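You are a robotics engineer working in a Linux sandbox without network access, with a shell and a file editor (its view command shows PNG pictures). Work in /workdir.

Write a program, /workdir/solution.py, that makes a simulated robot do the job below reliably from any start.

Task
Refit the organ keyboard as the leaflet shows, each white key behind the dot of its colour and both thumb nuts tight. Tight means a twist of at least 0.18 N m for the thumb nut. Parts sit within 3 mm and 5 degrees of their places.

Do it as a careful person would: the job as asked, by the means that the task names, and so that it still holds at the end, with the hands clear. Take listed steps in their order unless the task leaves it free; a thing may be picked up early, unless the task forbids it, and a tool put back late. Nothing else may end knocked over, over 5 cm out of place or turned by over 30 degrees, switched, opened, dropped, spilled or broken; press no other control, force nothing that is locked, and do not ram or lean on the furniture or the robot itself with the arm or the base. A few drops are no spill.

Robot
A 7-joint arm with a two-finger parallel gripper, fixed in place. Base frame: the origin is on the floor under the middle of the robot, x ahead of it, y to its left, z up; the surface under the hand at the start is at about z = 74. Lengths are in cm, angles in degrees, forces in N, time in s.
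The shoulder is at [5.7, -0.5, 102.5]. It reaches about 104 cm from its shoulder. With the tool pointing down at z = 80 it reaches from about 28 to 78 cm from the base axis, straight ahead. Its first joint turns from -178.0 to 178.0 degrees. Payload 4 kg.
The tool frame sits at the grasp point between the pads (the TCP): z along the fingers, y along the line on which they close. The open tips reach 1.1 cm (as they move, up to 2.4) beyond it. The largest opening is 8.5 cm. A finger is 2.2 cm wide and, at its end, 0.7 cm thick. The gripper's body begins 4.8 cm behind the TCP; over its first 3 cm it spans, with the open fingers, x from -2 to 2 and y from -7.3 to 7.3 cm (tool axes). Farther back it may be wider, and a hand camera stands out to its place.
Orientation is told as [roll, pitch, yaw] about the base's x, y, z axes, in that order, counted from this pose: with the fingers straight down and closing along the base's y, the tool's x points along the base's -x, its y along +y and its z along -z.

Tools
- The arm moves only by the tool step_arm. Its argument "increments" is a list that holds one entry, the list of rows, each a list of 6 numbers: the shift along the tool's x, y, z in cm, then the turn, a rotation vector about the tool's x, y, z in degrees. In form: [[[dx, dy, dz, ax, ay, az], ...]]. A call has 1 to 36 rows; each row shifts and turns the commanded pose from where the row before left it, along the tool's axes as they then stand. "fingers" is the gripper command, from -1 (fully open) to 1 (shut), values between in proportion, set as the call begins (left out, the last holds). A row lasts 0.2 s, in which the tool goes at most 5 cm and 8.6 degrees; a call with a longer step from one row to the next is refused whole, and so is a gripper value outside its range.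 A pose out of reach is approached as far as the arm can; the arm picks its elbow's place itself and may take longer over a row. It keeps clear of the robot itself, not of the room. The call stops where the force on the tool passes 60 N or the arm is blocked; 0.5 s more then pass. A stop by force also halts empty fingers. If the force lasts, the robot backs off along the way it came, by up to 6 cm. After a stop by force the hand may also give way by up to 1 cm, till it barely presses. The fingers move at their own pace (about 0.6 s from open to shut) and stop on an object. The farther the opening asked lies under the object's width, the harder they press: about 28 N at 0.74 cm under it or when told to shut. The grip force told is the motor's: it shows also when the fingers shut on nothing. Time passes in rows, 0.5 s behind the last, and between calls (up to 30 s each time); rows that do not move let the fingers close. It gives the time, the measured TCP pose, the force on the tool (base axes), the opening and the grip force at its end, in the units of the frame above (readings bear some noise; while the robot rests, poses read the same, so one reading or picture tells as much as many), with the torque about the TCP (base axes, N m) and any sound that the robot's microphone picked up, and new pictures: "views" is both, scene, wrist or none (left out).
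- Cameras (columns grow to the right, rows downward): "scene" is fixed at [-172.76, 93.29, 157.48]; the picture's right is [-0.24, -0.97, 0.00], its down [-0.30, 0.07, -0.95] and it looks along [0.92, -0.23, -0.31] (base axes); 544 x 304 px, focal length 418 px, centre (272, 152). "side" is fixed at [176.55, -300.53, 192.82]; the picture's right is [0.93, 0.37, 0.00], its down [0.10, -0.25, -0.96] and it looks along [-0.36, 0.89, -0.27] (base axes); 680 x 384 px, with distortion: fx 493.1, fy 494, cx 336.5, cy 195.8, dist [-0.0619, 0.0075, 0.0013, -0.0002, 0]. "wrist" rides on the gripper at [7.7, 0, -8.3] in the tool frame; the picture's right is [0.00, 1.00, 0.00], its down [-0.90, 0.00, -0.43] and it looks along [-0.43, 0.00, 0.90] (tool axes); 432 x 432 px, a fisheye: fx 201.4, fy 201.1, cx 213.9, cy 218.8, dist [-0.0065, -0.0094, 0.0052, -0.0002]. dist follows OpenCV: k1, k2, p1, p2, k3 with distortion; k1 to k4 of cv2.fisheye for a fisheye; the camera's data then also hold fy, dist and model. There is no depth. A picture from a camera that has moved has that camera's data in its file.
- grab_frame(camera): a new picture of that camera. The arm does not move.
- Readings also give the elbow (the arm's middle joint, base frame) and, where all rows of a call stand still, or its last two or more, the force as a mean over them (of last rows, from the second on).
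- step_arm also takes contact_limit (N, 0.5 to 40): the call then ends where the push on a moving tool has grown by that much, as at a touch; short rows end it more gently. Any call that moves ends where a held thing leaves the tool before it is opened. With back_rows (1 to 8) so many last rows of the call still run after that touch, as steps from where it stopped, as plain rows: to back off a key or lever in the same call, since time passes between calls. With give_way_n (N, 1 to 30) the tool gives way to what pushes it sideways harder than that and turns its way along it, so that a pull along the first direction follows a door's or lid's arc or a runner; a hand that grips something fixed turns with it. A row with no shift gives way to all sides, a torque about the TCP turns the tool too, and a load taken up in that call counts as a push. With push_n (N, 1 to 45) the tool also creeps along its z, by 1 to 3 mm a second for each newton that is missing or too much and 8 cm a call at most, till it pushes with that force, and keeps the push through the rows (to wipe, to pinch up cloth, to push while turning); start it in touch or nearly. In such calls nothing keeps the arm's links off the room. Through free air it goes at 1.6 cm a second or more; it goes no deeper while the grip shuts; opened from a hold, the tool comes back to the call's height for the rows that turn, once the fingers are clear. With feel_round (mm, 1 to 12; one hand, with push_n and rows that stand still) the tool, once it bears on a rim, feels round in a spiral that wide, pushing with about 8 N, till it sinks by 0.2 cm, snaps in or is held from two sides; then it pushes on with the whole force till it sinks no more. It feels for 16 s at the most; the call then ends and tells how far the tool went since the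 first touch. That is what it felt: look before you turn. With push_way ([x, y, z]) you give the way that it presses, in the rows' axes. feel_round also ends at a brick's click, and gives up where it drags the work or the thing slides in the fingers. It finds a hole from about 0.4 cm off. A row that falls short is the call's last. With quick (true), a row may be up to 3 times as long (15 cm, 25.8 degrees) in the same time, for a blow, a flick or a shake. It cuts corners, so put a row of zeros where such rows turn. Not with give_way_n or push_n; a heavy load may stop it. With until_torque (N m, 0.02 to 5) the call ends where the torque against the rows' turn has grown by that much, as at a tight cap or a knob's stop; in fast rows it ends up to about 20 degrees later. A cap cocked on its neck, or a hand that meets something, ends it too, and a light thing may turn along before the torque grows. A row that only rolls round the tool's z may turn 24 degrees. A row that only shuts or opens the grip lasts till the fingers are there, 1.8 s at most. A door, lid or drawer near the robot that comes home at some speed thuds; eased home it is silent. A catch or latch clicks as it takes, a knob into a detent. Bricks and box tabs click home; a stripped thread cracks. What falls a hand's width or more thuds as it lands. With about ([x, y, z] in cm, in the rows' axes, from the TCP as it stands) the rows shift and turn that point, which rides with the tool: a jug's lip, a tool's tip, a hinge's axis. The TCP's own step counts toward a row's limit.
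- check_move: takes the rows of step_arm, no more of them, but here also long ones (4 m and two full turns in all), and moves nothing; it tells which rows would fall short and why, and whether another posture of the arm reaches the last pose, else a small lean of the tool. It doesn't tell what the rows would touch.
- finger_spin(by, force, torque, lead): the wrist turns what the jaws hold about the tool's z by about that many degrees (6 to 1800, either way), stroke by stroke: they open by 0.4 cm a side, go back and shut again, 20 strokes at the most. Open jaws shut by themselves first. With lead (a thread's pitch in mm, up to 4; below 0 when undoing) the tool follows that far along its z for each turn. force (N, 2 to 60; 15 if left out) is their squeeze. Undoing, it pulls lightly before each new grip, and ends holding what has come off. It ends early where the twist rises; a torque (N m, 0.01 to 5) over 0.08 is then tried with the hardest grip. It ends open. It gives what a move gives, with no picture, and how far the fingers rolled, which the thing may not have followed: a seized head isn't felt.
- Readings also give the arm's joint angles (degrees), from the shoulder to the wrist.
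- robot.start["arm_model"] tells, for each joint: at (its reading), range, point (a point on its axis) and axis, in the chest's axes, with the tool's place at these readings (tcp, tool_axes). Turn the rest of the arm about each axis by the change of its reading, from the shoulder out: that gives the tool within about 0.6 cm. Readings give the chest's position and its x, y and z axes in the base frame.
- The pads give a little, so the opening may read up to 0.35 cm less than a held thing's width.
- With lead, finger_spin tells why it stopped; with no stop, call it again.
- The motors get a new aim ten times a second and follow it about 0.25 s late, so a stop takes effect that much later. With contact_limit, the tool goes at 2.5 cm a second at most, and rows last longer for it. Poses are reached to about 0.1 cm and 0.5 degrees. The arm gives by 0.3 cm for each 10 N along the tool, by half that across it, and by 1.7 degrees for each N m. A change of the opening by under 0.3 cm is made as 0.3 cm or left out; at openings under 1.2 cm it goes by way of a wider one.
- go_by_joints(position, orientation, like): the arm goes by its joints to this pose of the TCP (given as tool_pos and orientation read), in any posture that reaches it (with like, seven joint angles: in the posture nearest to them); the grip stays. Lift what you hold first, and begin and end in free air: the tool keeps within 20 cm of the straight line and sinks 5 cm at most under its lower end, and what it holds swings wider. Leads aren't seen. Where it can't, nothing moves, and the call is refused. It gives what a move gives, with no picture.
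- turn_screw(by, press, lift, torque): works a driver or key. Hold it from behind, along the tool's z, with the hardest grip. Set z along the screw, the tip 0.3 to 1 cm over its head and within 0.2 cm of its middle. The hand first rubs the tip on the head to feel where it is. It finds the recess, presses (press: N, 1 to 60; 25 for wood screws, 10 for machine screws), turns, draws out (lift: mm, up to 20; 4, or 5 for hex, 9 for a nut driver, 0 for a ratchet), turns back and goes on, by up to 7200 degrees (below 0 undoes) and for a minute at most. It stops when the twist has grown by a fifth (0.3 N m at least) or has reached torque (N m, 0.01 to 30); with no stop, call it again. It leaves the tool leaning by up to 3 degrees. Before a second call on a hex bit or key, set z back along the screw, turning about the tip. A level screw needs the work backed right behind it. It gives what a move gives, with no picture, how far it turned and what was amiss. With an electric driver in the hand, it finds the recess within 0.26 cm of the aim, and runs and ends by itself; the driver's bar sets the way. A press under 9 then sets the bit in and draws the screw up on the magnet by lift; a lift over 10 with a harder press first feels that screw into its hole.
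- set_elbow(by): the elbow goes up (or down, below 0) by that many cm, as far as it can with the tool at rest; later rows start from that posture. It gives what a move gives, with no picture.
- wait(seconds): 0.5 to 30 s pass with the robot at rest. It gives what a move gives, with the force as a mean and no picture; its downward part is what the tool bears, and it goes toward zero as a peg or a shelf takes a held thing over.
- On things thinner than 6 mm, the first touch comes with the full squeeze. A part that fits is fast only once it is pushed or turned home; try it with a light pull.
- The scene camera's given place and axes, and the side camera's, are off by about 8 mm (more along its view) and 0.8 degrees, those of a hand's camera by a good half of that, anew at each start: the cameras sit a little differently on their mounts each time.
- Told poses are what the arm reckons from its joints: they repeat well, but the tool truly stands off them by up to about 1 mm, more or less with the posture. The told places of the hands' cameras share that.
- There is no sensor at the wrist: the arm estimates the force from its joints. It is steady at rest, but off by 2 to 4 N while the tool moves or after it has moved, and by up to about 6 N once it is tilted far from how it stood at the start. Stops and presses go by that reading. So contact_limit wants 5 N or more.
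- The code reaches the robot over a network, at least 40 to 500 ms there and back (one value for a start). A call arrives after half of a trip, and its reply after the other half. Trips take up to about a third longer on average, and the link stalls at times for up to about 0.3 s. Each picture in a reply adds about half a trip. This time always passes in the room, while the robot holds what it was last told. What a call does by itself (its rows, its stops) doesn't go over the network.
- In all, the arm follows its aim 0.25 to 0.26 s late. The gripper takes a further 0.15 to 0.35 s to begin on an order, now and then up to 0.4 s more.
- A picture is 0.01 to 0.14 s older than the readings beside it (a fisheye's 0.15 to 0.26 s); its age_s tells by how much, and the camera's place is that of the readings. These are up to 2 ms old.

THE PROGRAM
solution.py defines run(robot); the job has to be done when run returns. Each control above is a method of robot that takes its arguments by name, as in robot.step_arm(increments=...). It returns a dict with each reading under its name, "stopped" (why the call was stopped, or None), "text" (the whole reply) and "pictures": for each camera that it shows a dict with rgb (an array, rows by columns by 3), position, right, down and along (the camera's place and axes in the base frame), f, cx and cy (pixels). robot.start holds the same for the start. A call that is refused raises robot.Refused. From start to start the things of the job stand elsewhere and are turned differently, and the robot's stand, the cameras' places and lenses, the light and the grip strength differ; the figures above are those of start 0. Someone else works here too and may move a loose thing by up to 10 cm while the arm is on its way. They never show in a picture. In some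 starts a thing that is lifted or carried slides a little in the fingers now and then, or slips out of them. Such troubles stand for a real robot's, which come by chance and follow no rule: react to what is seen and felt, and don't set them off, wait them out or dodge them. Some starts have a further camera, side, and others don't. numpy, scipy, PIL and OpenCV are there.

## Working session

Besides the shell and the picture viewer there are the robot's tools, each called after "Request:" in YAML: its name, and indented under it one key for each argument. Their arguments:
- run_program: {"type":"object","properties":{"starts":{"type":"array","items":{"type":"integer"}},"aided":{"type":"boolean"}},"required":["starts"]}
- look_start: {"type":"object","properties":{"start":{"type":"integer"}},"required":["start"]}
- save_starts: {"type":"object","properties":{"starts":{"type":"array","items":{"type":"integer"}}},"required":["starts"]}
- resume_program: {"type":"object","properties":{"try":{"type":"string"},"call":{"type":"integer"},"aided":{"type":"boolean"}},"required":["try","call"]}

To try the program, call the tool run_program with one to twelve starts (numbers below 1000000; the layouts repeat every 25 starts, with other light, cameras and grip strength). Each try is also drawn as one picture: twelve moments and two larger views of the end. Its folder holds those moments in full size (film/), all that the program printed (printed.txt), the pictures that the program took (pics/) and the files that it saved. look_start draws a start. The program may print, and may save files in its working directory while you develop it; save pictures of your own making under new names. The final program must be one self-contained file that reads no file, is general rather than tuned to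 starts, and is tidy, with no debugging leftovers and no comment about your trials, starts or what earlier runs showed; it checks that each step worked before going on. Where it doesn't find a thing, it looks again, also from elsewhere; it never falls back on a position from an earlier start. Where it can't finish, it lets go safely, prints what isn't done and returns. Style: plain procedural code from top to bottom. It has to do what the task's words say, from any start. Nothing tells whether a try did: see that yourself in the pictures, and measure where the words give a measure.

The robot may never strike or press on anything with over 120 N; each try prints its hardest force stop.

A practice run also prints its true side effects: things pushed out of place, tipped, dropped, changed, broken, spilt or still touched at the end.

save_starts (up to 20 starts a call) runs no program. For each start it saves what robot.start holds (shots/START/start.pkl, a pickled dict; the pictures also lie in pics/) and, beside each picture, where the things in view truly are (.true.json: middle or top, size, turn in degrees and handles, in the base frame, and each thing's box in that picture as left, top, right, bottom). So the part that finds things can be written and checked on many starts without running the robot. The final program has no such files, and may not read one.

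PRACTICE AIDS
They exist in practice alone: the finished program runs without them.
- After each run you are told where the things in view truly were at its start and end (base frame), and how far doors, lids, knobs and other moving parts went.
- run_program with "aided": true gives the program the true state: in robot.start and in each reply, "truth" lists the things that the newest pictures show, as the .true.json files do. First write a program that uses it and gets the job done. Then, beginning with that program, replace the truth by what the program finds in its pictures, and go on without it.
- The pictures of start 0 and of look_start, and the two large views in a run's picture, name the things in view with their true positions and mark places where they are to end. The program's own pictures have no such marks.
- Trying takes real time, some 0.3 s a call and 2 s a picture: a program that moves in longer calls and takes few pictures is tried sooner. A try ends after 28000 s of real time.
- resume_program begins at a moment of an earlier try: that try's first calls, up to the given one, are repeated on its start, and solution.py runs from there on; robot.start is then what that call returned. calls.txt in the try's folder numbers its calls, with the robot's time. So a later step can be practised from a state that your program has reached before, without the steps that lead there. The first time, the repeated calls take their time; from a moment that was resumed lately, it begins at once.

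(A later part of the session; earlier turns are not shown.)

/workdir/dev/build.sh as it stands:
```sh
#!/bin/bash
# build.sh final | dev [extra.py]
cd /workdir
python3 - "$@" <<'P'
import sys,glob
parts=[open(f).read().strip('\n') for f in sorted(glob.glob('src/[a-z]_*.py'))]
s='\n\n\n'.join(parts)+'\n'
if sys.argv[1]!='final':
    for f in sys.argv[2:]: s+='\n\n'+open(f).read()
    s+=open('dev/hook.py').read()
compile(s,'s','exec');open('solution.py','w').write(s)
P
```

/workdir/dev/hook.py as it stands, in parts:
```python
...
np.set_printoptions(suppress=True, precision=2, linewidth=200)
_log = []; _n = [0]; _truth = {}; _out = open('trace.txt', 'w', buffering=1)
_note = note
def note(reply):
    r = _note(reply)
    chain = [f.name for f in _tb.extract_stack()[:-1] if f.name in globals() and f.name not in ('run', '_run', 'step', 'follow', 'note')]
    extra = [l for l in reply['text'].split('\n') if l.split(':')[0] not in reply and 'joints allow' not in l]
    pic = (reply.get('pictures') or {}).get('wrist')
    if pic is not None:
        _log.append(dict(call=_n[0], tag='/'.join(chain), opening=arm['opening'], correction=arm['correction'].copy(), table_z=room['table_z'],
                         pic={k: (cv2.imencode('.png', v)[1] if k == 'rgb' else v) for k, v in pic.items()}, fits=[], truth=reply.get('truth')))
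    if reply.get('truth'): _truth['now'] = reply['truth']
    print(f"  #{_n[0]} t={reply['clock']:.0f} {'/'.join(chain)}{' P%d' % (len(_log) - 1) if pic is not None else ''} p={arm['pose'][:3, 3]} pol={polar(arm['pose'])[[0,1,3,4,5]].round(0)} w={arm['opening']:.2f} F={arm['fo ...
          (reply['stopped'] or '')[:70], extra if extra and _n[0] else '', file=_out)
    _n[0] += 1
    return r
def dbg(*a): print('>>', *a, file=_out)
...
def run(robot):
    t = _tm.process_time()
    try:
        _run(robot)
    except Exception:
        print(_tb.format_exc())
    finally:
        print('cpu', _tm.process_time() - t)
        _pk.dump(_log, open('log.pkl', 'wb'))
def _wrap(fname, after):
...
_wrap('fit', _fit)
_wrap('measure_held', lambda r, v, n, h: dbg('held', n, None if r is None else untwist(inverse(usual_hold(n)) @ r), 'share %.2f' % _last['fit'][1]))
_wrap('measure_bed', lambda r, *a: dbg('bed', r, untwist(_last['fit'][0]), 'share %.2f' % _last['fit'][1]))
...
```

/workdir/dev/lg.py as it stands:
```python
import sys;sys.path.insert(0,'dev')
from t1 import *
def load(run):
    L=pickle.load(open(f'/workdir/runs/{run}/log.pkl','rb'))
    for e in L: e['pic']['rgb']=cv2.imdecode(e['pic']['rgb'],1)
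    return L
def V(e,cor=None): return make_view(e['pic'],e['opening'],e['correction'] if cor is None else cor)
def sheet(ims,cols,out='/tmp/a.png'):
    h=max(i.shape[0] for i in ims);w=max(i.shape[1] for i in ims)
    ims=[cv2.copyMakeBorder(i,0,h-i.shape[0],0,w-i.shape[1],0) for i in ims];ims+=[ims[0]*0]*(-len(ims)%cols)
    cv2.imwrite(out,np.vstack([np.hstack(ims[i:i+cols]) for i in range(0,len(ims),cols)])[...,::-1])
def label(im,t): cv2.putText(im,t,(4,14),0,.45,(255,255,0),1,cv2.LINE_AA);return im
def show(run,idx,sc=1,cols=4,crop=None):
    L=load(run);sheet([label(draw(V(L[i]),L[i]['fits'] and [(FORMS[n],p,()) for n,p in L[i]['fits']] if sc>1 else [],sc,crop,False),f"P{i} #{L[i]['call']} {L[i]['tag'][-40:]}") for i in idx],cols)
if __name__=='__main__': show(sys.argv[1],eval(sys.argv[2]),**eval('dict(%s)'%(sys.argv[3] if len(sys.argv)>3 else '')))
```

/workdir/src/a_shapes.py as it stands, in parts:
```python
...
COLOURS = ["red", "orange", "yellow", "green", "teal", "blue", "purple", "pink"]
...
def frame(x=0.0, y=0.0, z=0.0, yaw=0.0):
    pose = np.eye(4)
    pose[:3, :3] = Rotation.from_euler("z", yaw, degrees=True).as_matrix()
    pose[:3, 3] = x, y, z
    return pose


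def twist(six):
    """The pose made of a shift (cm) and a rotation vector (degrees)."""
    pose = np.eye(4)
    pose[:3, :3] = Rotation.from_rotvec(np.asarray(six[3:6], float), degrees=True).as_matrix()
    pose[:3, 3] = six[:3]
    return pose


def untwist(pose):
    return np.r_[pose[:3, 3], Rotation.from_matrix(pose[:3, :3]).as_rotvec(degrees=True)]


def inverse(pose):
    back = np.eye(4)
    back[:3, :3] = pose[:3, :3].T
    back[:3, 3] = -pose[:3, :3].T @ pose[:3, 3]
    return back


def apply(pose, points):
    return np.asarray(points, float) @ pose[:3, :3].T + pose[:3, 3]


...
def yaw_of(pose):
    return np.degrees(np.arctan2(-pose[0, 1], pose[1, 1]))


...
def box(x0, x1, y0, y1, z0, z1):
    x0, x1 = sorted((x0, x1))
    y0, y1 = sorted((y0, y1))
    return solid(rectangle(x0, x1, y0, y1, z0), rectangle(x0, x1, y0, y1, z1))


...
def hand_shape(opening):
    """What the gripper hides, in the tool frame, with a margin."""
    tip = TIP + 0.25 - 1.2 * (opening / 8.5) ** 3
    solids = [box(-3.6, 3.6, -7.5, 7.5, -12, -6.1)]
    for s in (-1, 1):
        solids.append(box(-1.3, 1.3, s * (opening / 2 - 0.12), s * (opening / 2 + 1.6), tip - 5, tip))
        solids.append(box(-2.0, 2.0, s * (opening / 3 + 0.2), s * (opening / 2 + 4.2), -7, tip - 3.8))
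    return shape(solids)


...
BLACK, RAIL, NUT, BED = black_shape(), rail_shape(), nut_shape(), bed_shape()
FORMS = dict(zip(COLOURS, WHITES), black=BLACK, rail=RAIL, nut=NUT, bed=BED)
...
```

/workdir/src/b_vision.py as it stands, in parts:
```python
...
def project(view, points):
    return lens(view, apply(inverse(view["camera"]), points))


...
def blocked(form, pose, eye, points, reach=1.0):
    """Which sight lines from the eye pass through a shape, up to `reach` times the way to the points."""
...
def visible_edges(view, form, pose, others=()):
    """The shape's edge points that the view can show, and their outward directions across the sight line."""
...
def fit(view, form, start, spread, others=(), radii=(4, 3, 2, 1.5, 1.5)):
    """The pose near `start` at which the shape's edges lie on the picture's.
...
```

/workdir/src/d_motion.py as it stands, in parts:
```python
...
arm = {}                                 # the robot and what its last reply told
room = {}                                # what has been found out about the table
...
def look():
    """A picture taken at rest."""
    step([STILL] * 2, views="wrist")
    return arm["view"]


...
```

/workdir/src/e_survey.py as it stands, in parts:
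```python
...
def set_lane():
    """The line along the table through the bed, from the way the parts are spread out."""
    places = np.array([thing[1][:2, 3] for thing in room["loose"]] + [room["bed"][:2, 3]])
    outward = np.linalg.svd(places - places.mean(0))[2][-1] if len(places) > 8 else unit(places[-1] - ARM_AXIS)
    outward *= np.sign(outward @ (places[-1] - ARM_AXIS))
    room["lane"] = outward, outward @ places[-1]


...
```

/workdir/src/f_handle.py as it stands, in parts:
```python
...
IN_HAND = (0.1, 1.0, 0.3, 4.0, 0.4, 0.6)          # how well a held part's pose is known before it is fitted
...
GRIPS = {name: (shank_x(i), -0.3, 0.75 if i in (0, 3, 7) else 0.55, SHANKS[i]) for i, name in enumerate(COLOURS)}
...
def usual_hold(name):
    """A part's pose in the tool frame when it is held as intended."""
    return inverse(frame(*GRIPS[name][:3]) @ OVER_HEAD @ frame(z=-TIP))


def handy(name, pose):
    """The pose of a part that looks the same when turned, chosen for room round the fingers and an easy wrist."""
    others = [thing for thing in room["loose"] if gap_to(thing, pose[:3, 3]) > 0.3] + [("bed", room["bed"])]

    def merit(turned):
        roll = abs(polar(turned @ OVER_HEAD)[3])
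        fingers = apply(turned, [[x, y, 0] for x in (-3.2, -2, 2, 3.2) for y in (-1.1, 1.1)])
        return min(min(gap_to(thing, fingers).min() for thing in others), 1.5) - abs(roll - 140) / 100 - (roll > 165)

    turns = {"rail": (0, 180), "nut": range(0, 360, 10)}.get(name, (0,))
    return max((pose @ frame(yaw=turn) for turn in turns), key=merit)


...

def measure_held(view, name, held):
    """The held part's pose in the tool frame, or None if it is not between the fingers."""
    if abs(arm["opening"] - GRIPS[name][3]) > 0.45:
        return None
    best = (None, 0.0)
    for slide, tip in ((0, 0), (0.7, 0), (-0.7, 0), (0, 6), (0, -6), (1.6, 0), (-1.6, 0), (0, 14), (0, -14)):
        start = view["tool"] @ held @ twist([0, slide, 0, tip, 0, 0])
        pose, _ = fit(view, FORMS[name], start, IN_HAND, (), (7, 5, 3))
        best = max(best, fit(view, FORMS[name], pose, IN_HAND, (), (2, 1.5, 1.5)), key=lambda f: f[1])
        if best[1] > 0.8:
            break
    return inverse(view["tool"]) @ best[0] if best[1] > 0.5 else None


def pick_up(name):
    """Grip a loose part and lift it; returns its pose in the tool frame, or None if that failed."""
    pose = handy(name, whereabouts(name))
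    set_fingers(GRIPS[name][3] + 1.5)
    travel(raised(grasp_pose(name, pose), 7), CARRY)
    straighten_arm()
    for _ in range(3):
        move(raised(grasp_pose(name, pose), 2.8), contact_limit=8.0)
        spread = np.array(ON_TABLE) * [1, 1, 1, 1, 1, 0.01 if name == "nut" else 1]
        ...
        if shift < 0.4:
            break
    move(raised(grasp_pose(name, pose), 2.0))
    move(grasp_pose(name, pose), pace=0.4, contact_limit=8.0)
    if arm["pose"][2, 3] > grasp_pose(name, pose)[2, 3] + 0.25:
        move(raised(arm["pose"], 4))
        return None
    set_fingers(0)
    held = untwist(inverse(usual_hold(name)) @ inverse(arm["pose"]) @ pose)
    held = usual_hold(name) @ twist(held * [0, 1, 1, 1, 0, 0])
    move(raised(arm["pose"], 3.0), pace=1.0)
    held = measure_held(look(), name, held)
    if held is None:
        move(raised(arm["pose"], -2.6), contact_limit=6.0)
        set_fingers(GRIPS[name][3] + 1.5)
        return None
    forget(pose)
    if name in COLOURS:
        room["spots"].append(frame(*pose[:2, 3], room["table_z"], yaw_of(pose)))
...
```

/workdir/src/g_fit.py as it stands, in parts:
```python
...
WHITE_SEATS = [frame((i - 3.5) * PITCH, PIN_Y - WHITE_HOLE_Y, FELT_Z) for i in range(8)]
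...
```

View /workdir/start0/pics/000_wrist.png

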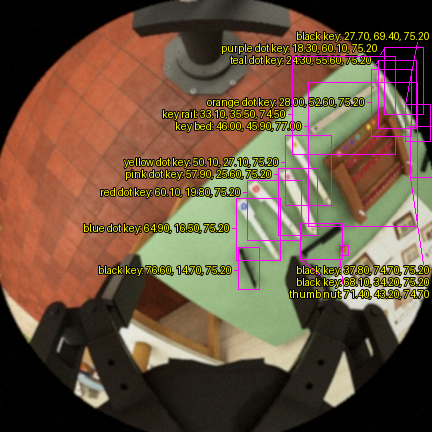

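```bash
cd /workdir && grep -n "" runs/009_start2/trace.txt | sed -n '/#28[0-9] /,$p' | cut -c1-200 | head -120; cat dev/t1.py
```

```text
430:  #280 t=523 install/place_key/line_up/look P78 p=[52.75  2.52 81.13] pol=[  3.  47. 168.   0.  -1.] w=2.23 F=[-1.5 -1.3 -2.4] j3,7=38,-161  
431:>> held pink [-0.    0.03  0.   -0.61 -0.26 -0.18] share 0.95
432:>> bed True [ 53.69  10.76  74.01   0.04  -0.01 -99.09] share 0.94
433:>> ends pink [ 0.01 -0.04  0.05  0.04 -0.04  0.03]
434:  #281 t=526 install/place_key/move p=[52.79  2.5  80.16] pol=[  3.  47. 168.   0.  -1.] w=2.23 F=[-1.5 -1.   0. ] j3,7=37,-161 stopped in row 14: the force on the tool changed by as much as was a
435:  #282 t=527 install/place_key/look P79 p=[52.76  2.51 80.19] pol=[  3.  47. 168.   0.  -1.] w=2.23 F=[-1.7 -1.1 -0.2] j3,7=37,-161  
436:>> held pink [-0.    0.03 -0.   -0.57 -0.33 -0.15] share 0.95
437:>> ends pink [ 0.04 -0.02  0.59  0.08 -0.02  0.58]
438:  #283 t=529 install/place_key/set_fingers p=[52.76  2.51 80.2 ] pol=[  3.  47. 168.   0.  -1.] w=2.64 F=[-1.6 -1.1 -0.4] j3,7=37,-161  
439:  #284 t=531 install/place_key/move p=[52.75  2.52 82.18] pol=[  3.  47. 168.   0.  -1.] w=2.64 F=[-2.  -1.1 -0.4] j3,7=39,-162  
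440:  #285 t=533 install/place_key/set_fingers p=[52.75  2.52 82.18] pol=[  3.  47. 168.   0.  -1.] w=5.05 F=[-1.8 -1.3 -0.5] j3,7=39,-162  
441:  #286 t=534 install/place_key/look P80 p=[52.77  2.53 82.15] pol=[  3.  47. 168.   0.  -1.] w=5.05 F=[-1.9 -1.3 -0.5] j3,7=39,-162  
442:>> bed True [ 53.7   10.77  74.02   0.04   0.02 -99.12] share 0.92
443:>> ends pink [ 0.04 -0.01  0.08  0.06 -0.01  0.01]
444:>> SEATED pink True share 0.97
445:  #287 t=536 install/pick_up/set_fingers p=[52.77  2.53 82.15] pol=[  3.  47. 168.   0.  -1.] w=2.64 F=[-2.  -1.3 -0.4] j3,7=39,-162  
446:  #288 t=537 install/pick_up/travel/swing p=[52.78  2.54 84.76] pol=[  3.  47. 168.   0.  -1.] w=2.64 F=[-1.9 -0.9 -1.5] j3,7=41,-164  
447:  #289 t=545 install/pick_up/travel/swing p=[ 55.89 -11.28  84.63] pol=[-13.  51.  77.   0.  -0.] w=2.64 F=[-3.8  0.1 -0.5] j3,7=-27,59  
448:  #290 t=547 install/pick_up/travel/swing p=[ 56.38 -13.02  84.73] pol=[-14.  52. 112.   0.  -0.] w=2.64 F=[-2.  -1.3  0. ] j3,7=-35,89  
449:  #291 t=548 install/pick_up/travel/swing p=[ 58.97 -12.77  84.66] pol=[-14.  54. 112.   0.   0.] w=2.64 F=[-2.1 -1.2  0. ] j3,7=-35,91  
450:  #292 t=550 install/pick_up/straighten_arm p=[ 58.97 -12.78  84.7 ] pol=[-14.  54. 112.   0.   0.] w=2.64 F=[-3.1 -1.1  0.2] j3,7=-7,108  
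451:  #293 t=552 install/pick_up/move p=[ 59.   -12.84  80.5 ] pol=[-14.  55. 112.   0.   0.] w=2.64 F=[-2.2  0.3 -1.1] j3,7=-6,108  
452:  #294 t=553 install/pick_up/look P81 p=[ 58.97 -12.88  80.56] pol=[-14.  55. 112.   0.  -0.] w=2.64 F=[-2.4  0.3 -1.1] j3,7=-6,108  
453:  #295 t=555 install/pick_up/move p=[ 58.99 -12.76  79.41] pol=[-14.  55. 112.   0.  -0.] w=2.64 F=[-2.  -0.4  0.6] j3,7=-6,107  
454:  #296 t=557 install/pick_up/move p=[ 58.96 -12.85  77.39] pol=[-14.  54. 112.  -0.   0.] w=2.64 F=[-1.   0.2 -0.5] j3,7=-6,107  
455:  #297 t=559 install/pick_up/set_fingers p=[ 58.95 -12.84  77.39] pol=[-14.  54. 112.  -0.   0.] w=1.13 F=[-0.7 -0.1 -0.3] j3,7=-6,107  
456:  #298 t=561 install/pick_up/move p=[ 59.05 -12.83  80.42] pol=[-14.  55. 112.  -0.   0.] w=1.13 F=[-1.  -0.8 -0.1] j3,7=-7,107  
457:  #299 t=562 install/pick_up/look P82 p=[ 59.02 -12.8   80.37] pol=[-14.  55. 112.  -0.   0.] w=1.13 F=[-1.  -0.9 -0.3] j3,7=-7,107  
458:>> held black [-0.01 -0.01  0.13  0.31  0.    0.04] share 0.93
459:>> PICK black True
460:  #300 t=563 install/place_key/travel/swing p=[ 58.94 -12.8   84.61] pol=[-14.  54. 112.  -0.   0.] w=1.13 F=[-1.8 -0.3 -1.4] j3,7=-7,108  
461:  #301 t=565 install/place_key/travel/swing p=[ 56.34 -13.13  84.57] pol=[-15.  52. 112.   0.  -0.] w=1.13 F=[-2.1 -1.1 -0.6] j3,7=-8,108  
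462:  #302 t=568 install/place_key/travel/swing p=[52.84 17.12 84.39] pol=[ 20.  50. 152.  -0.   0.] w=1.13 F=[-1.5 -1.2 -0.3] j3,7=-25,134  
463:  #303 t=569 install/place_key/travel/swing p=[56.98 17.59 84.6 ] pol=[ 19.  54. 152.   0.   0.] w=1.13 F=[-1.  -1.5 -0.7] j3,7=-25,136  
464:  #304 t=571 install/place_key/line_up/move p=[57.02 17.62 83.06] pol=[ 19.  54. 152.   0.   1.] w=1.13 F=[-1.  -1.6  0. ] j3,7=-25,136  
465:  #305 t=572 install/place_key/line_up/look P83 p=[57.02 17.69 83.12] pol=[ 19.  54. 152.   0.   1.] w=1.13 F=[-1.1 -1.6  0.1] j3,7=-25,136  
466:>> held black [-0.   -0.44  0.21  2.1   0.15  0.09] share 0.88
467:>> bed True [ 53.72  10.77  74.01  -0.06  -0.   -99.06] share 0.85
468:>> ends black [-0.05 -0.42 -0.03 -0.08 -0.43  0.28]
469:  #306 t=574 install/place_key/line_up/move p=[57.51 17.59 82.97] pol=[ 19.  54. 152.   1.   2.] w=1.13 F=[-1.6 -1.6 -0.2] j3,7=-25,137  
470:  #307 t=574 install/place_key/line_up/look P84 p=[57.52 17.55 83.05] pol=[ 19.  54. 152.   1.   2.] w=1.13 F=[-1.7 -1.4 -0.2] j3,7=-25,137  
471:>> held black [ 0.02 -0.71 -0.32  3.55  0.22  0.23] share 0.82
472:>> bed True [ 53.72  10.75  74.03  -0.07   0.   -99.1 ] share 0.81
473:>> ends black [ 0.   -0.27 -0.68  0.   -0.27 -0.29]
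474:  #308 t=576 install/place_key/line_up/move p=[57.94 17.42 83.55] pol=[ 19.  55. 152.   2.   3.] w=1.13 F=[-0.9 -1.5 -0.1] j3,7=-26,139  
475:  #309 t=577 install/place_key/line_up/look P85 p=[57.93 17.45 83.5 ] pol=[ 19.  55. 152.   2.   3.] w=1.13 F=[-1.  -1.5 -0.2] j3,7=-26,139  
476:>> held black [-0.04 -0.02  0.62 -4.17 -0.03 -0.31] share 0.86
477:>> bed True [ 53.72  10.78  74.02  -0.04   0.01 -99.05] share 0.76
478:>> ends black [-0.05  0.81  1.69  0.06  0.69  0.04]
479:  #310 t=579 install/place_key/line_up/move p=[56.8  17.67 82.5 ] pol=[ 19.  54. 152.  -2.  -4.] w=1.13 F=[-1.7 -1.   0.2] j3,7=-23,132  
480:  #311 t=580 install/place_key/line_up/look P86 p=[56.76 17.68 82.52] pol=[ 19.  54. 152.  -2.  -4.] w=1.13 F=[-1.5 -1.2  0.1] j3,7=-23,132  
481:>> held black [ 0.03  0.22 -0.12  2.73 -0.09  0.32] share 0.85
482:>> bed True [ 53.7   10.76  74.03  -0.05  -0.   -99.14] share 0.86
483:>> ends black [ 0.05  0.33 -1.42 -0.06  0.24 -0.01]
484:  #312 t=582 install/place_key/line_up/move p=[56.93 17.65 83.44] pol=[ 19.  54. 151.   1.   2.] w=1.13 F=[-1.6 -1.5  0.7] j3,7=-26,137  
485:  #313 t=582 install/place_key/line_up/look P87 p=[56.94 17.64 83.39] pol=[ 19.  54. 151.   1.   2.] w=1.13 F=[-1.8 -1.6  0.8] j3,7=-26,137  
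486:>> held black [-0.02 -0.26  0.31 -1.5   0.19 -0.22] share 0.86
487:>> bed True [ 53.71  10.77  74.02  -0.05   0.   -99.07] share 0.85
488:>> ends black [-0.08 -0.42  0.9   0.05 -0.45  0.04]
489:  #314 t=584 install/place_key/line_up/move p=[57.19 17.62 82.87] pol=[ 19.  54. 152.  -1.  -1.] w=1.13 F=[-1.6 -1.3  1.6] j3,7=-24,134  
490:  #315 t=585 install/place_key/line_up/look P88 p=[57.17 17.59 82.91] pol=[ 19.  54. 152.  -1.  -1.] w=1.13 F=[-1.5 -1.3  1.5] j3,7=-24,134  
491:>> held black [-0.04 -0.08  0.74 -6.08  0.1  -0.46] share 0.90
492:>> bed True [ 53.69  10.75  74.03  -0.06   0.01 -99.09] share 0.86
493:>> ends black [-0.08  0.23  0.94 -0.01  0.19 -0.04]
494:  #316 t=587 install/place_key/line_up/move p=[56.68 17.64 80.84] pol=[ 19.  54. 152.  -3.  -5.] w=1.13 F=[-2.3 -0.3  0.9] j3,7=-21,129  
495:  #317 t=588 install/place_key/line_up/look P89 p=[56.66 17.63 80.8 ] pol=[ 19.  54. 152.  -3.  -5.] w=1.13 F=[-2.3 -0.4  0.9] j3,7=-21,129  
496:>> held black [ -0.07  -0.81   1.64 -16.27  -0.07  -0.7 ] share 0.81
497:>> bed True [ 53.7   10.77  74.05  -0.15  -0.06 -99.1 ] share 0.88
498:>> ends black [-0.03 -0.79  1.8   0.02 -0.98 -0.3 ]
499:  #318 t=590 install/place_key/line_up/move p=[56.63 17.65 80.58] pol=[ 19.  54. 153.  -6. -11.] w=1.13 F=[-2.7 -1.8  2.6] j3,7=-16,122 stopped in row 5: the force on the tool changed by as much a
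500:  #319 t=591 install/place_key/line_up/look P90 p=[56.66 17.65 80.56] pol=[ 19.  54. 153.  -6. -11.] w=1.13 F=[-2.6 -1.9  2.3] j3,7=-16,122  
501:>> held black [ -0.09  -1.09   1.53 -21.1    0.55  -0.84] share 0.82
502:>> bed True [ 53.71  10.77  74.04  -0.03  -0.03 -99.16] share 0.89
503:>> ends black [-0.04 -0.83  1.25 -0.09 -0.95 -0.43]
504:  #320 t=592 install/place_key/line_up/move p=[56.52 17.75 80.48] pol=[ 19.  54. 152.  -9. -15.] w=1.13 F=[-4.3 -1.6 -0.1] j3,7=-10,114 stopped in row 4: the force on the tool changed by as much a
505:  #321 t=593 install/place_key/line_up/look P91 p=[56.47 17.71 80.53] pol=[ 19.  53. 153.  -9. -16.] w=1.13 F=[-5.3 -1.1 -0.8] j3,7=-10,114  
506:>> held black [ -0.11  -1.55   1.72 -23.07   1.16  -0.94] share 0.72
507:>> bed True [ 53.71  10.78  74.06  -0.06  -0.01 -99.17] share 0.89
508:>> ends black [-0.06 -1.37  0.96 -0.1  -1.42 -0.1 ]
509:  #322 t=595 install/place_key/line_up/move p=[56.64 17.72 80.53] pol=[ 19.  54. 153.  -9. -17.] w=1.13 F=[-0.5 -1.1  1.6] j3,7=-8,111 stopped in row 4: the force on the tool changed by as much as
510:  #323 t=596 install/place_key/line_up/look P92 p=[56.66 17.71 80.55] pol=[ 19.  54. 153.  -9. -17.] w=1.13 F=[-0.6 -1.2  1.7] j3,7=-8,111  
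511:>> held black [ -0.03   0.13   0.95 -24.33   0.76  -0.79] share 0.68
512:>> bed False [ 53.88  10.77  74.07  -0.02  -0.11 -99.41] share 0.31
513:  #324 t=598 install/place_key/line_up/find_bed/travel/swing p=[56.58 17.71 97.91] pol=[ 19.  54. 153.  -9. -17.] w=1.13 F=[-2.3 -0.9  0.5] j3,7=-22,128  
514:  #325 t=600 install/place_key/line_up/find_bed/travel/swing p=[52.94 17.26 97.95] pol=[ 20.  50. 153.   0.   0.] w=1.13 F=[-1.6 -0.2  0.2] j3,7=-27,141  
515:  #326 t=604 install/place_key/line_up/find_bed/travel/swing p=[54.06  7.44 98.08] pol=[ 9. 49. 90. -0. -0.] w=1.13 F=[-3.  -0.5  0.4] j3,7=-8,87  
516:  #327 t=604 install/place_key/line_up/find_bed/look P93 p=[53.99  7.46 98.05] pol=[ 9. 49. 90. -0. -0.] w=1.13 F=[-3.1 -0.6  0.5] j3,7=-8,87  
517:  #328 t=608 install/place_key/line_up/travel/swing p=[52.99 17.17 98.  ] pol=[ 20.  50. 151.  -0.  -0.] w=1.13 F=[-1.2 -1.5  0.9] j3,7=-26,140  
518:  #329 t=610 install/place_key/line_up/travel/swing p=[56.28 17.68 98.07] pol=[ 19.  53. 151. -13. -21.] w=1.13 F=[-2.  -1.   0.8] j3,7=-19,119  
519:  #330 t=613 install/place_key/line_up/travel/swing p=[56.3  17.7  82.04] pol=[ 19.  53. 150. -13. -21.] w=1.13 F=[-1.7 -0.6  1. ] j3,7=-3,96  
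520:  #331 t=614 install/place_key/line_up/move p=[56.45 17.67 80.36] pol=[ 19.  53. 151. -13. -21.] w=1.13 F=[-1.  -1.5  5.8] j3,7=-0,93  
521:  #332 t=616 install/place_key/line_up/look P94 p=[56.46 17.74 80.34] pol=[ 19.  53. 151. -13. -21.] w=1.13 F=[-1.  -1.5  5.5] j3,7=-0,93  
522:>> held black [ -0.08  -0.72   1.32 -26.46   0.79  -0.43] share 0.60
523:>> bed True [  54.18   10.71   74.04   -0.06   -0.01 -100.49] share 0.85
524:>> ends black [-0.08 -0.89  0.46 -0.13 -0.9   0.1 ]
525:  #333 t=618 install/place_key/line_up/move p=[56.8  17.72 80.34] pol=[ 19.  54. 151. -13. -23.] w=1.13 F=[-1.5 -1.6  1. ] j3,7=3,90 stopped in row 5: the force on the tool changed by as much as w
526:  #334 t=618 install/place_key/line_up/look P95 p=[56.77 17.73 80.35] pol=[ 19.  54. 151. -13. -23.] w=1.13 F=[-1.4 -1.3  1. ] j3,7=3,90  
527:>> held black [ -0.09  -0.95   1.38 -27.32   0.91  -0.22] share 0.57
528:>> bed True [  54.16   10.72   74.05   -0.02   -0.03 -100.51] share 0.84
529:>> ends black [-0.08 -0.75  0.38 -0.25 -0.75  0.13]
530:  #335 t=620 install/place_key/move p=[56.77 17.74 80.35] pol=[ 19.  54. 151. -13. -23.] w=1.13 F=[-1.5 -1.3  0.7] j3,7=3,90 stopped in row 6: the force on the tool changed by as much as was aske 
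531:  #336 t=622 install/place_key/look P96 p=[56.77 17.74 80.35] pol=[ 19.  54. 151. -13. -23.] w=1.13 F=[-1.4 -1.4  0.6] j3,7=3,90  
532:>> held black [ -0.06  -1.46   1.45 -29.12   0.66  -0.36] share 0.47
533:>> ends black [-0.08 -1.23  1.9  -0.21 -1.25  1.28]
534:  #337 t=623 install/place_key/move p=[56.77 17.78 81.31] pol=[ 19.  54. 151. -13. -23.] w=1.13 F=[-1.6 -1.6 -0.4] j3,7=1,92  
535:  #338 t=625 install/place_key/line_up/move p=[57.81 17.42 81.74] pol=[ 19.  55. 151. -15. -25.] w=1.13 F=[-1.9 -0.8  0. ] j3,7=7,86  
536:  #339 t=626 install/place_key/line_up/look P97 p=[57.84 17.43 81.76] pol=[ 19.  55. 151. -15. -25.] w=1.13 F=[-1.9 -0.7  0.1] j3,7=7,86  
537:>> held black [ -0.09  -0.84   0.79 -23.39   0.59  -0.48] share 0.80
538:>> bed True [  54.15   10.72   74.03   -0.04   -0.03 -100.54] share 0.73
539:>> ends black [-0.07  0.89 -0.82 -0.01  0.83  0.38]
540:  #340 t=627 install/place_key/line_up/move p=[57.25 17.45 82.16] pol=[ 19.  54. 151. -12. -20.] w=1.13 F=[-1.7 -0.4  0.6] j3,7=-6,100  
541:  #341 t=628 install/place_key/line_up/look P98 p=[57.24 17.4  82.14] pol=[ 19.  54. 151. -12. -20.] w=1.13 F=[-1.8 -0.7  0.8] j3,7=-6,100  
542:>> held black [ -0.09  -0.97   1.01 -24.34   0.22  -0.48] share 0.70
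543:>> bed True [  54.16   10.71   74.04   -0.03   -0.03 -100.48] share 0.86
544:>> ends black [ 0.08 -0.18  0.23  0.06 -0.18  0.09]
545:  #342 t=630 install/place_key/line_up/move p=[57.43 17.48 81.98] pol=[ 19.  54. 151. -12. -21.] w=1.13 F=[-2.  -0.6  0.7] j3,7=-5,98  
546:  #343 t=631 install/place_key/line_up/look P99 p=[57.44 17.45 81.97] pol=[ 19.  54. 151. -12. -21.] w=1.13 F=[-1.9 -0.5  0.8] j3,7=-5,98  
547:>> held black [ -0.08  -0.88   0.82 -23.41   0.09  -0.36] share 0.67
548:>> bed True [  54.17   10.7    74.04   -0.02   -0.01 -100.52] share 0.84
549:>> ends black [ 0.01  0.17 -0.23 -0.03  0.17 -0.05]
import pickle,sys
import glob
exec(compile(''.join(open(f).read() for f in sorted(glob.glob('/workdir/src/[a-z]_*.py'))),'SRC','exec'))
np.set_printoptions(suppress=True,precision=3,linewidth=170)
def draw(view,items,sc=3,crop=None,hand=True):
    im=cv2.resize(view['rgb'].astype(np.uint8),None,fx=sc,fy=sc,interpolation=cv2.INTER_CUBIC)
    for form,pose,others in items:
        e,a=visible_edges(view,form,pose,others)
        if not len(e): continue
        t,n,w=find_edges(view,pose,e,a,1.5);px=project(view,apply(pose,e[:,:3]))
        for p,q,ww,nn in zip(px,t,w,n):
            ok=ww>.2 and abs((p-q)@nn)<.8
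            cv2.circle(im,tuple(np.round((p+.5)*sc-.5).astype(int).tolist()),1,(0,0,255) if ok else (255,0,255),-1)
    if hand:
        g=np.stack(np.meshgrid(np.linspace(-1.6,1.6,300),np.linspace(-1.6,1.9,300)),-1);P=apply(view['camera'],np.concatenate([g,np.ones((300,300,1))],-1)*40)
        b=blocked(view['hand'],view['tool'],view['camera'][:3,3],P).astype(np.uint8);b=b-cv2.erode(b,np.ones((3,3)))
        for p in project(view,P[b>0]): cv2.circle(im,tuple(np.round((p+.5)*sc-.5).astype(int).tolist()),0,(255,255,0),-1)
    im=im[::-1,::-1]
    if crop: im=im[crop[1]*sc:crop[3]*sc,crop[0]*sc:crop[2]*sc]
    return np.ascontiguousarray(im)
if __name__=='__main__':
    print(MOUNT)
    x0=np.load('/tmp/cal20.npy');cor=twist(np.r_[x0[:3],np.degrees(x0[3:6])])
    L=lambda r:pickle.load(open(f'runs/{r}_start20/shots.pkl','rb'))
    S5,S6=L('005'),L('006')
    V=lambda s:make_view(s['pictures']['wrist'],s.get('grip_width',8.5),cor)
    ims=[]
    import time;t=time.time()
    v=V(S5[2]);p,sh=fit(v,BED,frame(50.5,5.3,74,-100),[1,1,.3,.3,.3,3]);print(untwist(p),sh,time.time()-t);ims.append(draw(v,[(BED,p,())],2))
    v=V(S6[21]);p,sh=fit(v,WHITES[1],frame(42,23.8,79.2,-85.2),[1,1,.3,3,1,3]);print(untwist(p),sh);ims.append(draw(v,[(WHITES[1],p,())],2))
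    v=V(S6[29]);p,sh=fit(v,BLACK,frame(55.17,-17.05,79.2,-175.3),[.3,1,.3,3,1,1]);print(untwist(p),sh);ims.append(draw(v,[(BLACK,p,())],2))
    v=V(S6[19]);p,sh=fit(v,WHITES[1],frame(42,23.8,74,-85.2),[1,1,.3,.3,.3,3]);print(untwist(p),sh);ims.append(draw(v,[(WHITES[1],p,())],2))
    cv2.imwrite('/tmp/a.png',np.vstack([np.hstack(ims[:2]),np.hstack(ims[2:])])[...,::-1])
```

```bash
cd /workdir && python3 dev/lg.py 009_start2 "[81,82,83,84]" "sc=3,cols=4,crop=(150,40,290,400)"
```

```text
(no output)
```

View /tmp/a.png

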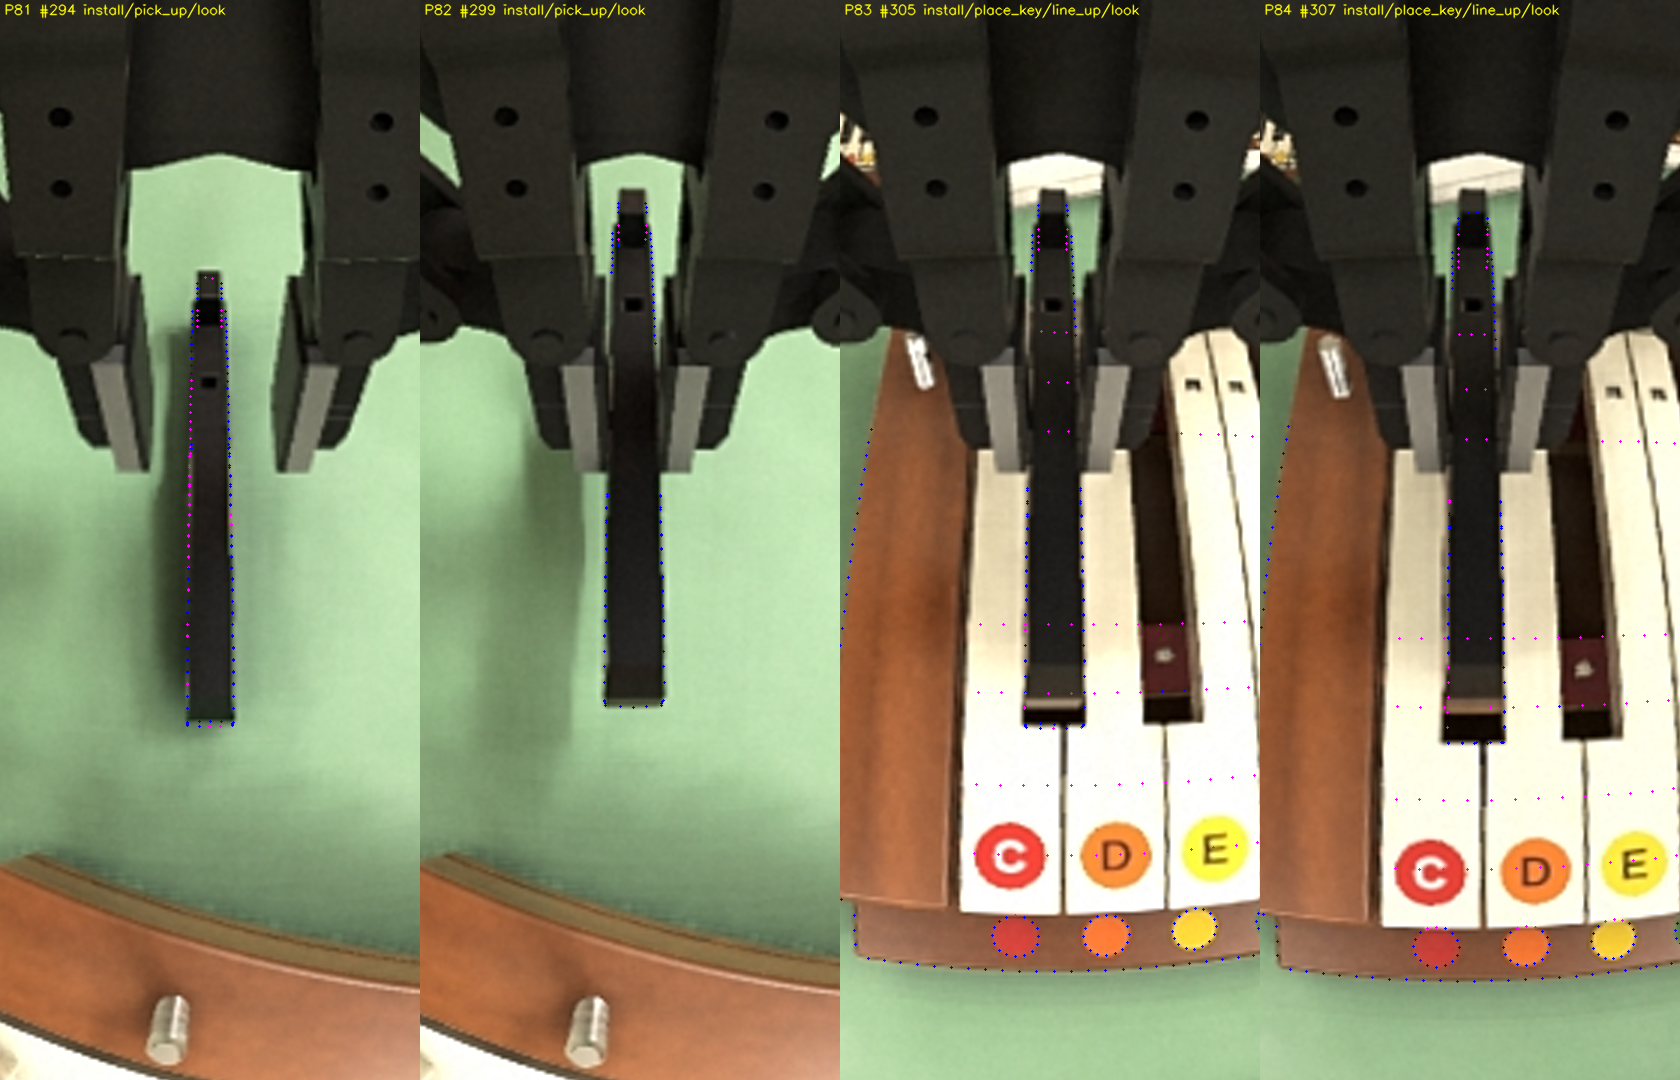

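```bash
cd /workdir && grep ">> CAL\|>> PARTS" runs/009_start2/trace.txt; cat > /tmp/t.py <<'E'
import sys;sys.path.insert(0,'dev')
from lg import *
L=load('009_start2');v=V(L[82]);p=L[82]['fits'][0][1]
e,a=visible_edges(v,BLACK,p)
print(e[(e[:,1]>5)][:,:6])
pts=apply(p,[[0,6.58,2.46],[0,5.35,2.46],[0,3,1.2]]);print(project(v,pts),blocked(v['hand'],v['tool'],v['camera'][:3,3],pts,.99))
print(untwist(L[82]['correction']))
import json
for t in json.load(open('shots/2/pics/000_scene.true.json')) if isinstance(json.load(open('shots/2/pics/000_scene.true.json')),list) else [json.load(open('shots/2/pics/000_scene.true.json'))]: print(str(t)[:300])
E
python3 /tmp/t.py
```

```text
>> CAL True [ 0.2   0.5  -0.11 -0.32  0.14 -0.22] 74.00640057975224 [ 53.66  10.75  74.01  -0.    -0.   -99.13]
>> PARTS [('black', 59.1, -13.8, -171.3, 0.8), ('black', 39.9, 50.0, -117.2, 0.8), ('black', 58.9, 35.8, 4.3, 0.8), ('rail', 36.4, 10.4, -2.2, 0.7), ('black', 65.1, 35.2, -13.5, 0.7), ('teal', 45.0, 33.0, -83.6, 0.7), ('black', 40.3, -29.9, -75.2, 0.7), ('orange', 45.0, 27.6, -89.5, 0.7), ('blue', 59.7, -24.9, -97.5, 0.7), ('green', 47.2, 43.4, -90.9, 0.7), ('purple', 41.9, 39.4, -89.9, 0.7), ('nut', 66.8, -10.3, 0.0, 0.7), ('red', 44.3, -19.1, -95.3, 0.7), ('nut', 74.9, -14.8, -0.0, 0.6), ('yellow', 45.3, -6.7, -87.1, 0.6), ('pink', 46.5, -12.5, -82.5, 0.5)]
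[[ 0.55   5.084  1.2    0.     1.     0.   ]
 [ 0.55   5.383  1.2    0.     1.     0.   ]
 [ 0.55   5.682  1.2    0.     1.     0.   ]
 [ 0.55   5.981  1.2    0.     1.     0.   ]
 [ 0.55   6.28   1.2    0.     1.     0.   ]
 [-0.55   6.28   1.2    0.    -1.     0.   ]
 [-0.55   5.981  1.2    0.    -1.     0.   ]
 [-0.55   5.682  1.2    0.    -1.     0.   ]
 [-0.55   5.383  1.2    0.    -1.     0.   ]
 [-0.55   5.084  1.2    0.    -1.     0.   ]
 [ 0.38   5.35   1.47   0.     0.     1.   ]
 [ 0.38   5.35   1.71   0.     0.     1.   ]
 [ 0.38   5.35   1.95   0.     0.     1.   ]
 [ 0.38   5.35   2.19   0.     0.     1.   ]
 [ 0.38   5.616  2.46   0.     1.     0.   ]
 [ 0.38   5.849  2.46   0.     1.     0.   ]
 [ 0.38   6.081  2.46   0.     1.     0.   ]
 [-0.38   6.081  2.46   0.    -1.     0.   ]
 [-0.38   5.849  2.46   0.    -1.     0.   ]
 [-0.38   5.616  2.46   0.    -1.     0.   ]
 [-0.38   5.35   1.47   0.     0.     1.   ]
 [-0.38   5.35   1.71   0.     0.     1.   ]
 [-0.38   5.35   1.95   0.     0.     1.   ]
 [-0.38   5.35   2.19   0.     0.     1.   ]]
[[210.818 326.943]
 [210.713 318.849]
 [210.691 288.292]] [ True False False]
[ 0.201  0.5   -0.105 -0.319  0.14  -0.22 ]
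{'time_s': 0.0, 'things': [{'name': 'key bed', 'centre': [53.7, 10.7, 77.0], 'size': [25.2, 20.7, 6.0], 'yaw': -99.0, 'tilt': 0, 'foot_top_z': [74.0, 80.0], 'box': [240, 140, 291, 167]}, {'name': 'red dot key', 'centre': [44.4, -19.2, 75.2], 'size': [2.2, 17.9, 2.5], 'yaw': -95.0, 'tilt': 0, 'foot_t
```

```bash
cd /workdir && python3 - <<'E'
import re
p='src/a_shapes.py';s=open(p).read()
s=s.replace("box(-3.6, 3.6, -7.5, 7.5, -12, -6.1)","box(-3.2, 3.2, -7.5, 7.5, -12, -6.1)");open(p,'w').write(s)

p='src/f_handle.py';s=open(p).read()
a=s.index("def measure_held");b=s.index("def pick_up")
s=s[:a]+'''def measure_held(view, name, held, sideways_only=False):
    """The held part's pose in the tool frame, or None if it is not between the fingers."""
    if abs(arm["opening"] - GRIPS[name][3]) > 0.45:
        return None
    spread = np.array(IN_HAND) * ([1, 0.001, 0.001, 0.001, 1, 1] if sideways_only else 1)
    slips = [(0, 0), (0.7, 0), (-0.7, 0), (0, 6), (0, -6), (1.6, 0), (-1.6, 0), (0, 14), (0, -14)]
    best = (None, 0.0)
    for slide, tip in slips[:1] if sideways_only else slips:
        start = view["tool"] @ between_pads(name, held) @ twist([0, slide, 0, tip, 0, 0])
        pose, _ = fit(view, FORMS[name], start, spread, (), (7, 5, 3))
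        start = view["tool"] @ between_pads(name, inverse(view["tool"]) @ pose)
        best = max(best, fit(view, FORMS[name], start, spread, (), (3, 2, 1.5, 1.5)), key=lambda f: f[1])
        if best[1] > 0.8:
            break
    return inverse(view["tool"]) @ best[0] if best[1] > 0.5 else None


'''+s[b:]
s=s.replace('''def handy(name''','''def between_pads(name, held):
    """The nearest pose in the tool frame that the flat pads allow: slid or tipped between them."""
    return usual_hold(name) @ twist(untwist(inverse(usual_hold(name)) @ held) * [0, 1, 1, 1, 0, 0])


def handy(name''')
s=s.replace('''    held = untwist(inverse(usual_hold(name)) @ inverse(arm["pose"]) @ pose)
    held = usual_hold(name) @ twist(held * [0, 1, 1, 1, 0, 0])
''','''    held = inverse(arm["pose"]) @ pose
''')
open(p,'w').write(s)

p='dev/hook.py';s=open(p).read()
s=s.replace("    _n[0] += 1\n","    _snaps.append(_pk.dumps((room, arm['correction'])))\n    _n[0] += 1\n")
s=s.replace("_log = [];","_log = []; _snaps = [];")
s=s.replace("        _pk.dump(_log, open('log.pkl', 'wb'))","        _pk.dump(_log, open('log.pkl', 'wb')); _pk.dump(_snaps, open('snaps.pkl', 'wb'))")
s=s.replace("lambda r, v, n, h: dbg('held'","lambda r, v, n, h, *a, **k: dbg('held'")
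s+='''if 'RESUME' in globals():
    import base64 as _b64
    _n[0] = RESUME_CALL; _snaps += [None] * RESUME_CALL
    def survey():
        r, c = _pk.loads(_b64.b64decode(RESUME)); room.update(r); arm['correction'] = c; look()
'''
open(p,'w').write(s)

s=open('dev/build.sh').read()
s=s.replace("    s+=open('dev/hook.py').read()","""    import os,pickle,base64
    if os.environ.get('R'):
        run,call=os.environ['R'].split(':');sn=pickle.load(open(f'runs/{run}/snaps.pkl','rb'))
        s+='\\nRESUME=%r\\nRESUME_CALL=%s\\n'%(base64.b64encode(sn[min(int(call)+1,len(sn)-1)]).decode(),call)
    s+=open('dev/hook.py').read()""")
open('dev/build.sh','w').write(s)
E
cat > /tmp/t.py <<'E'
import sys;sys.path.insert(0,'dev')
from lg import *
L=load('009_start2')
P=[('black', 59.1, -13.8, -171.3, 0.8), ('black', 39.9, 50.0, -117.2, 0.8), ('black', 58.9, 35.8, 4.3, 0.8), ('rail', 36.4, 10.4, -2.2, 0.7), ('black', 65.1, 35.2, -13.5, 0.7), ('black', 40.3, -29.9, -75.2, 0.7),  ('nut', 66.8, -10.3, 0.0, 0.7), ('nut', 74.9, -14.8, -0.0, 0.6)]
W=[('teal', 45.0, 33.0, -83.6, 0.7),('orange', 45.0, 27.6, -89.5, 0.7), ('blue', 59.7, -24.9, -97.5, 0.7), ('green', 47.2, 43.4, -90.9, 0.7), ('purple', 41.9, 39.4, -89.9, 0.7),('red', 44.3, -19.1, -95.3, 0.7), ('yellow', 45.3, -6.7, -87.1, 0.6), ('pink', 46.5, -12.5, -82.5, 0.5)]
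tz=74.0064
room.update(table_z=tz,bed=frame(53.7,10.77,tz,-99.12),loose=[(n,frame(x,y,tz,a),m) for n,x,y,a,m in P+W],fitted=list(zip(COLOURS,WHITE_SEATS)),spots=[frame(x,y,tz,a) for n,x,y,a,m in W])
set_lane();room['loose']=room['loose'][:len(P)]
pickle.dump([pickle.dumps((room,L[82]['correction']))]*441,open('runs/009_start2/snaps.pkl','wb'))
for i in range(82,90):
    v=V(L[i]);arm['opening']=L[i]['opening']
    for so in (False,True):
        h=measure_held(v,'black',usual_hold('black'),so);print(i,so,untwist(inverse(usual_hold('black'))@h),end=' ')
    print()
E
python3 /tmp/t.py
```

```text
82 False [-0.013 -0.003  0.206  1.238  0.053  0.075] 82 True [-0.005  0.     0.     0.    -0.016  0.021] 
83 False [-0.01  -0.425  0.304  3.297  0.2    0.154] 83 True [ 0.004 -0.     0.     0.     0.028  0.03 ] 
84 False [ 0.019  0.196 -0.208  4.899  0.014  0.262] 84 True [ 0.006  0.    -0.     0.     0.031  0.039] 
85 False [-0.037 -0.012  0.659 -3.712 -0.056 -0.299] 85 True [ 0.005  0.     0.    -0.     0.07   0.027] 
86 False [ 0.015 -0.394  0.081  5.91   0.14   0.476] 86 True [ 0.023  0.    -0.     0.     0.041  0.224] 
87 False [-0.026 -0.244  0.458  0.371  0.143 -0.151] 87 True [-0.    -0.     0.     0.     0.056 -0.056] 
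88 False [ 0.025  0.2   -0.215  4.953  0.014  0.261] 88 True [ 0.015  0.    -0.     0.     0.071  0.088] 
89 False [ 0.041 -0.129  0.357  0.352  0.005  0.433] 89 True [ 0.046 -0.     0.    -0.    -0.054  0.444] 
```

```bash
cd /workdir && cat > /tmp/t.py <<'E'
import sys;sys.path.insert(0,'dev')
from lg import *
import json
for t in json.load(open('shots/2/pics/000_scene.true.json'))['things']:
    if 'dot' not in t['name']: print(t['name'],t['size'])
L=load('009_start2')
for i,e in enumerate(L[:84]):
    if e['tag'].endswith('pick_up/look') and e['opening']>2.4 and e['fits'][0][1][2,3]<75:
        n,p=e['fits'][0];out=[]
        for g in (1,1.5,2.2):
            v=V(e);v['rgb']=255*(v['rgb']/255)**g
            s=frame(*p[:2,3],74.006,yaw_of(p))
            q,sh=fit(v,FORMS[n],s,(1,1,1,.05,.05,3));q,sh=fit(v,FORMS[n],q,(1,1,1,.05,.05,3));out.append((q[2,3]-74.006,sh))
        print(i,n,np.array(out).ravel())
E
python3 /tmp/t.py
```

```text
key bed [25.2, 20.7, 6.0]
black key [1.1, 13.2, 2.5]
black key [1.1, 13.2, 2.5]
black key [1.1, 13.2, 2.5]
black key [1.1, 13.2, 2.5]
black key [1.1, 13.2, 2.5]
key rail [24.8, 1.6, 1.0]
thumb nut [2.6, 2.6, 1.5]
16 red [-0.052  0.994 -0.054  0.99  -0.061  0.977]
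26 orange [-0.052  0.992 -0.059  0.988 -0.068  0.973]
36 yellow [-0.051  0.987 -0.06   0.976 -0.071  0.945]
42 green [-0.085  0.978 -0.085  0.974 -0.087  0.958]
49 teal [-0.027  0.992 -0.034  0.985 -0.048  0.962]
57 blue [-0.028  0.991 -0.032  0.99  -0.039  0.983]
63 purple [-0.01   0.979 -0.017  0.978 -0.033  0.968]
74 pink [-0.001  0.942 -0.015  0.96  -0.029  0.965]
81 black [-1.363  0.75  -1.321  0.714  0.035  0.58 ]
```

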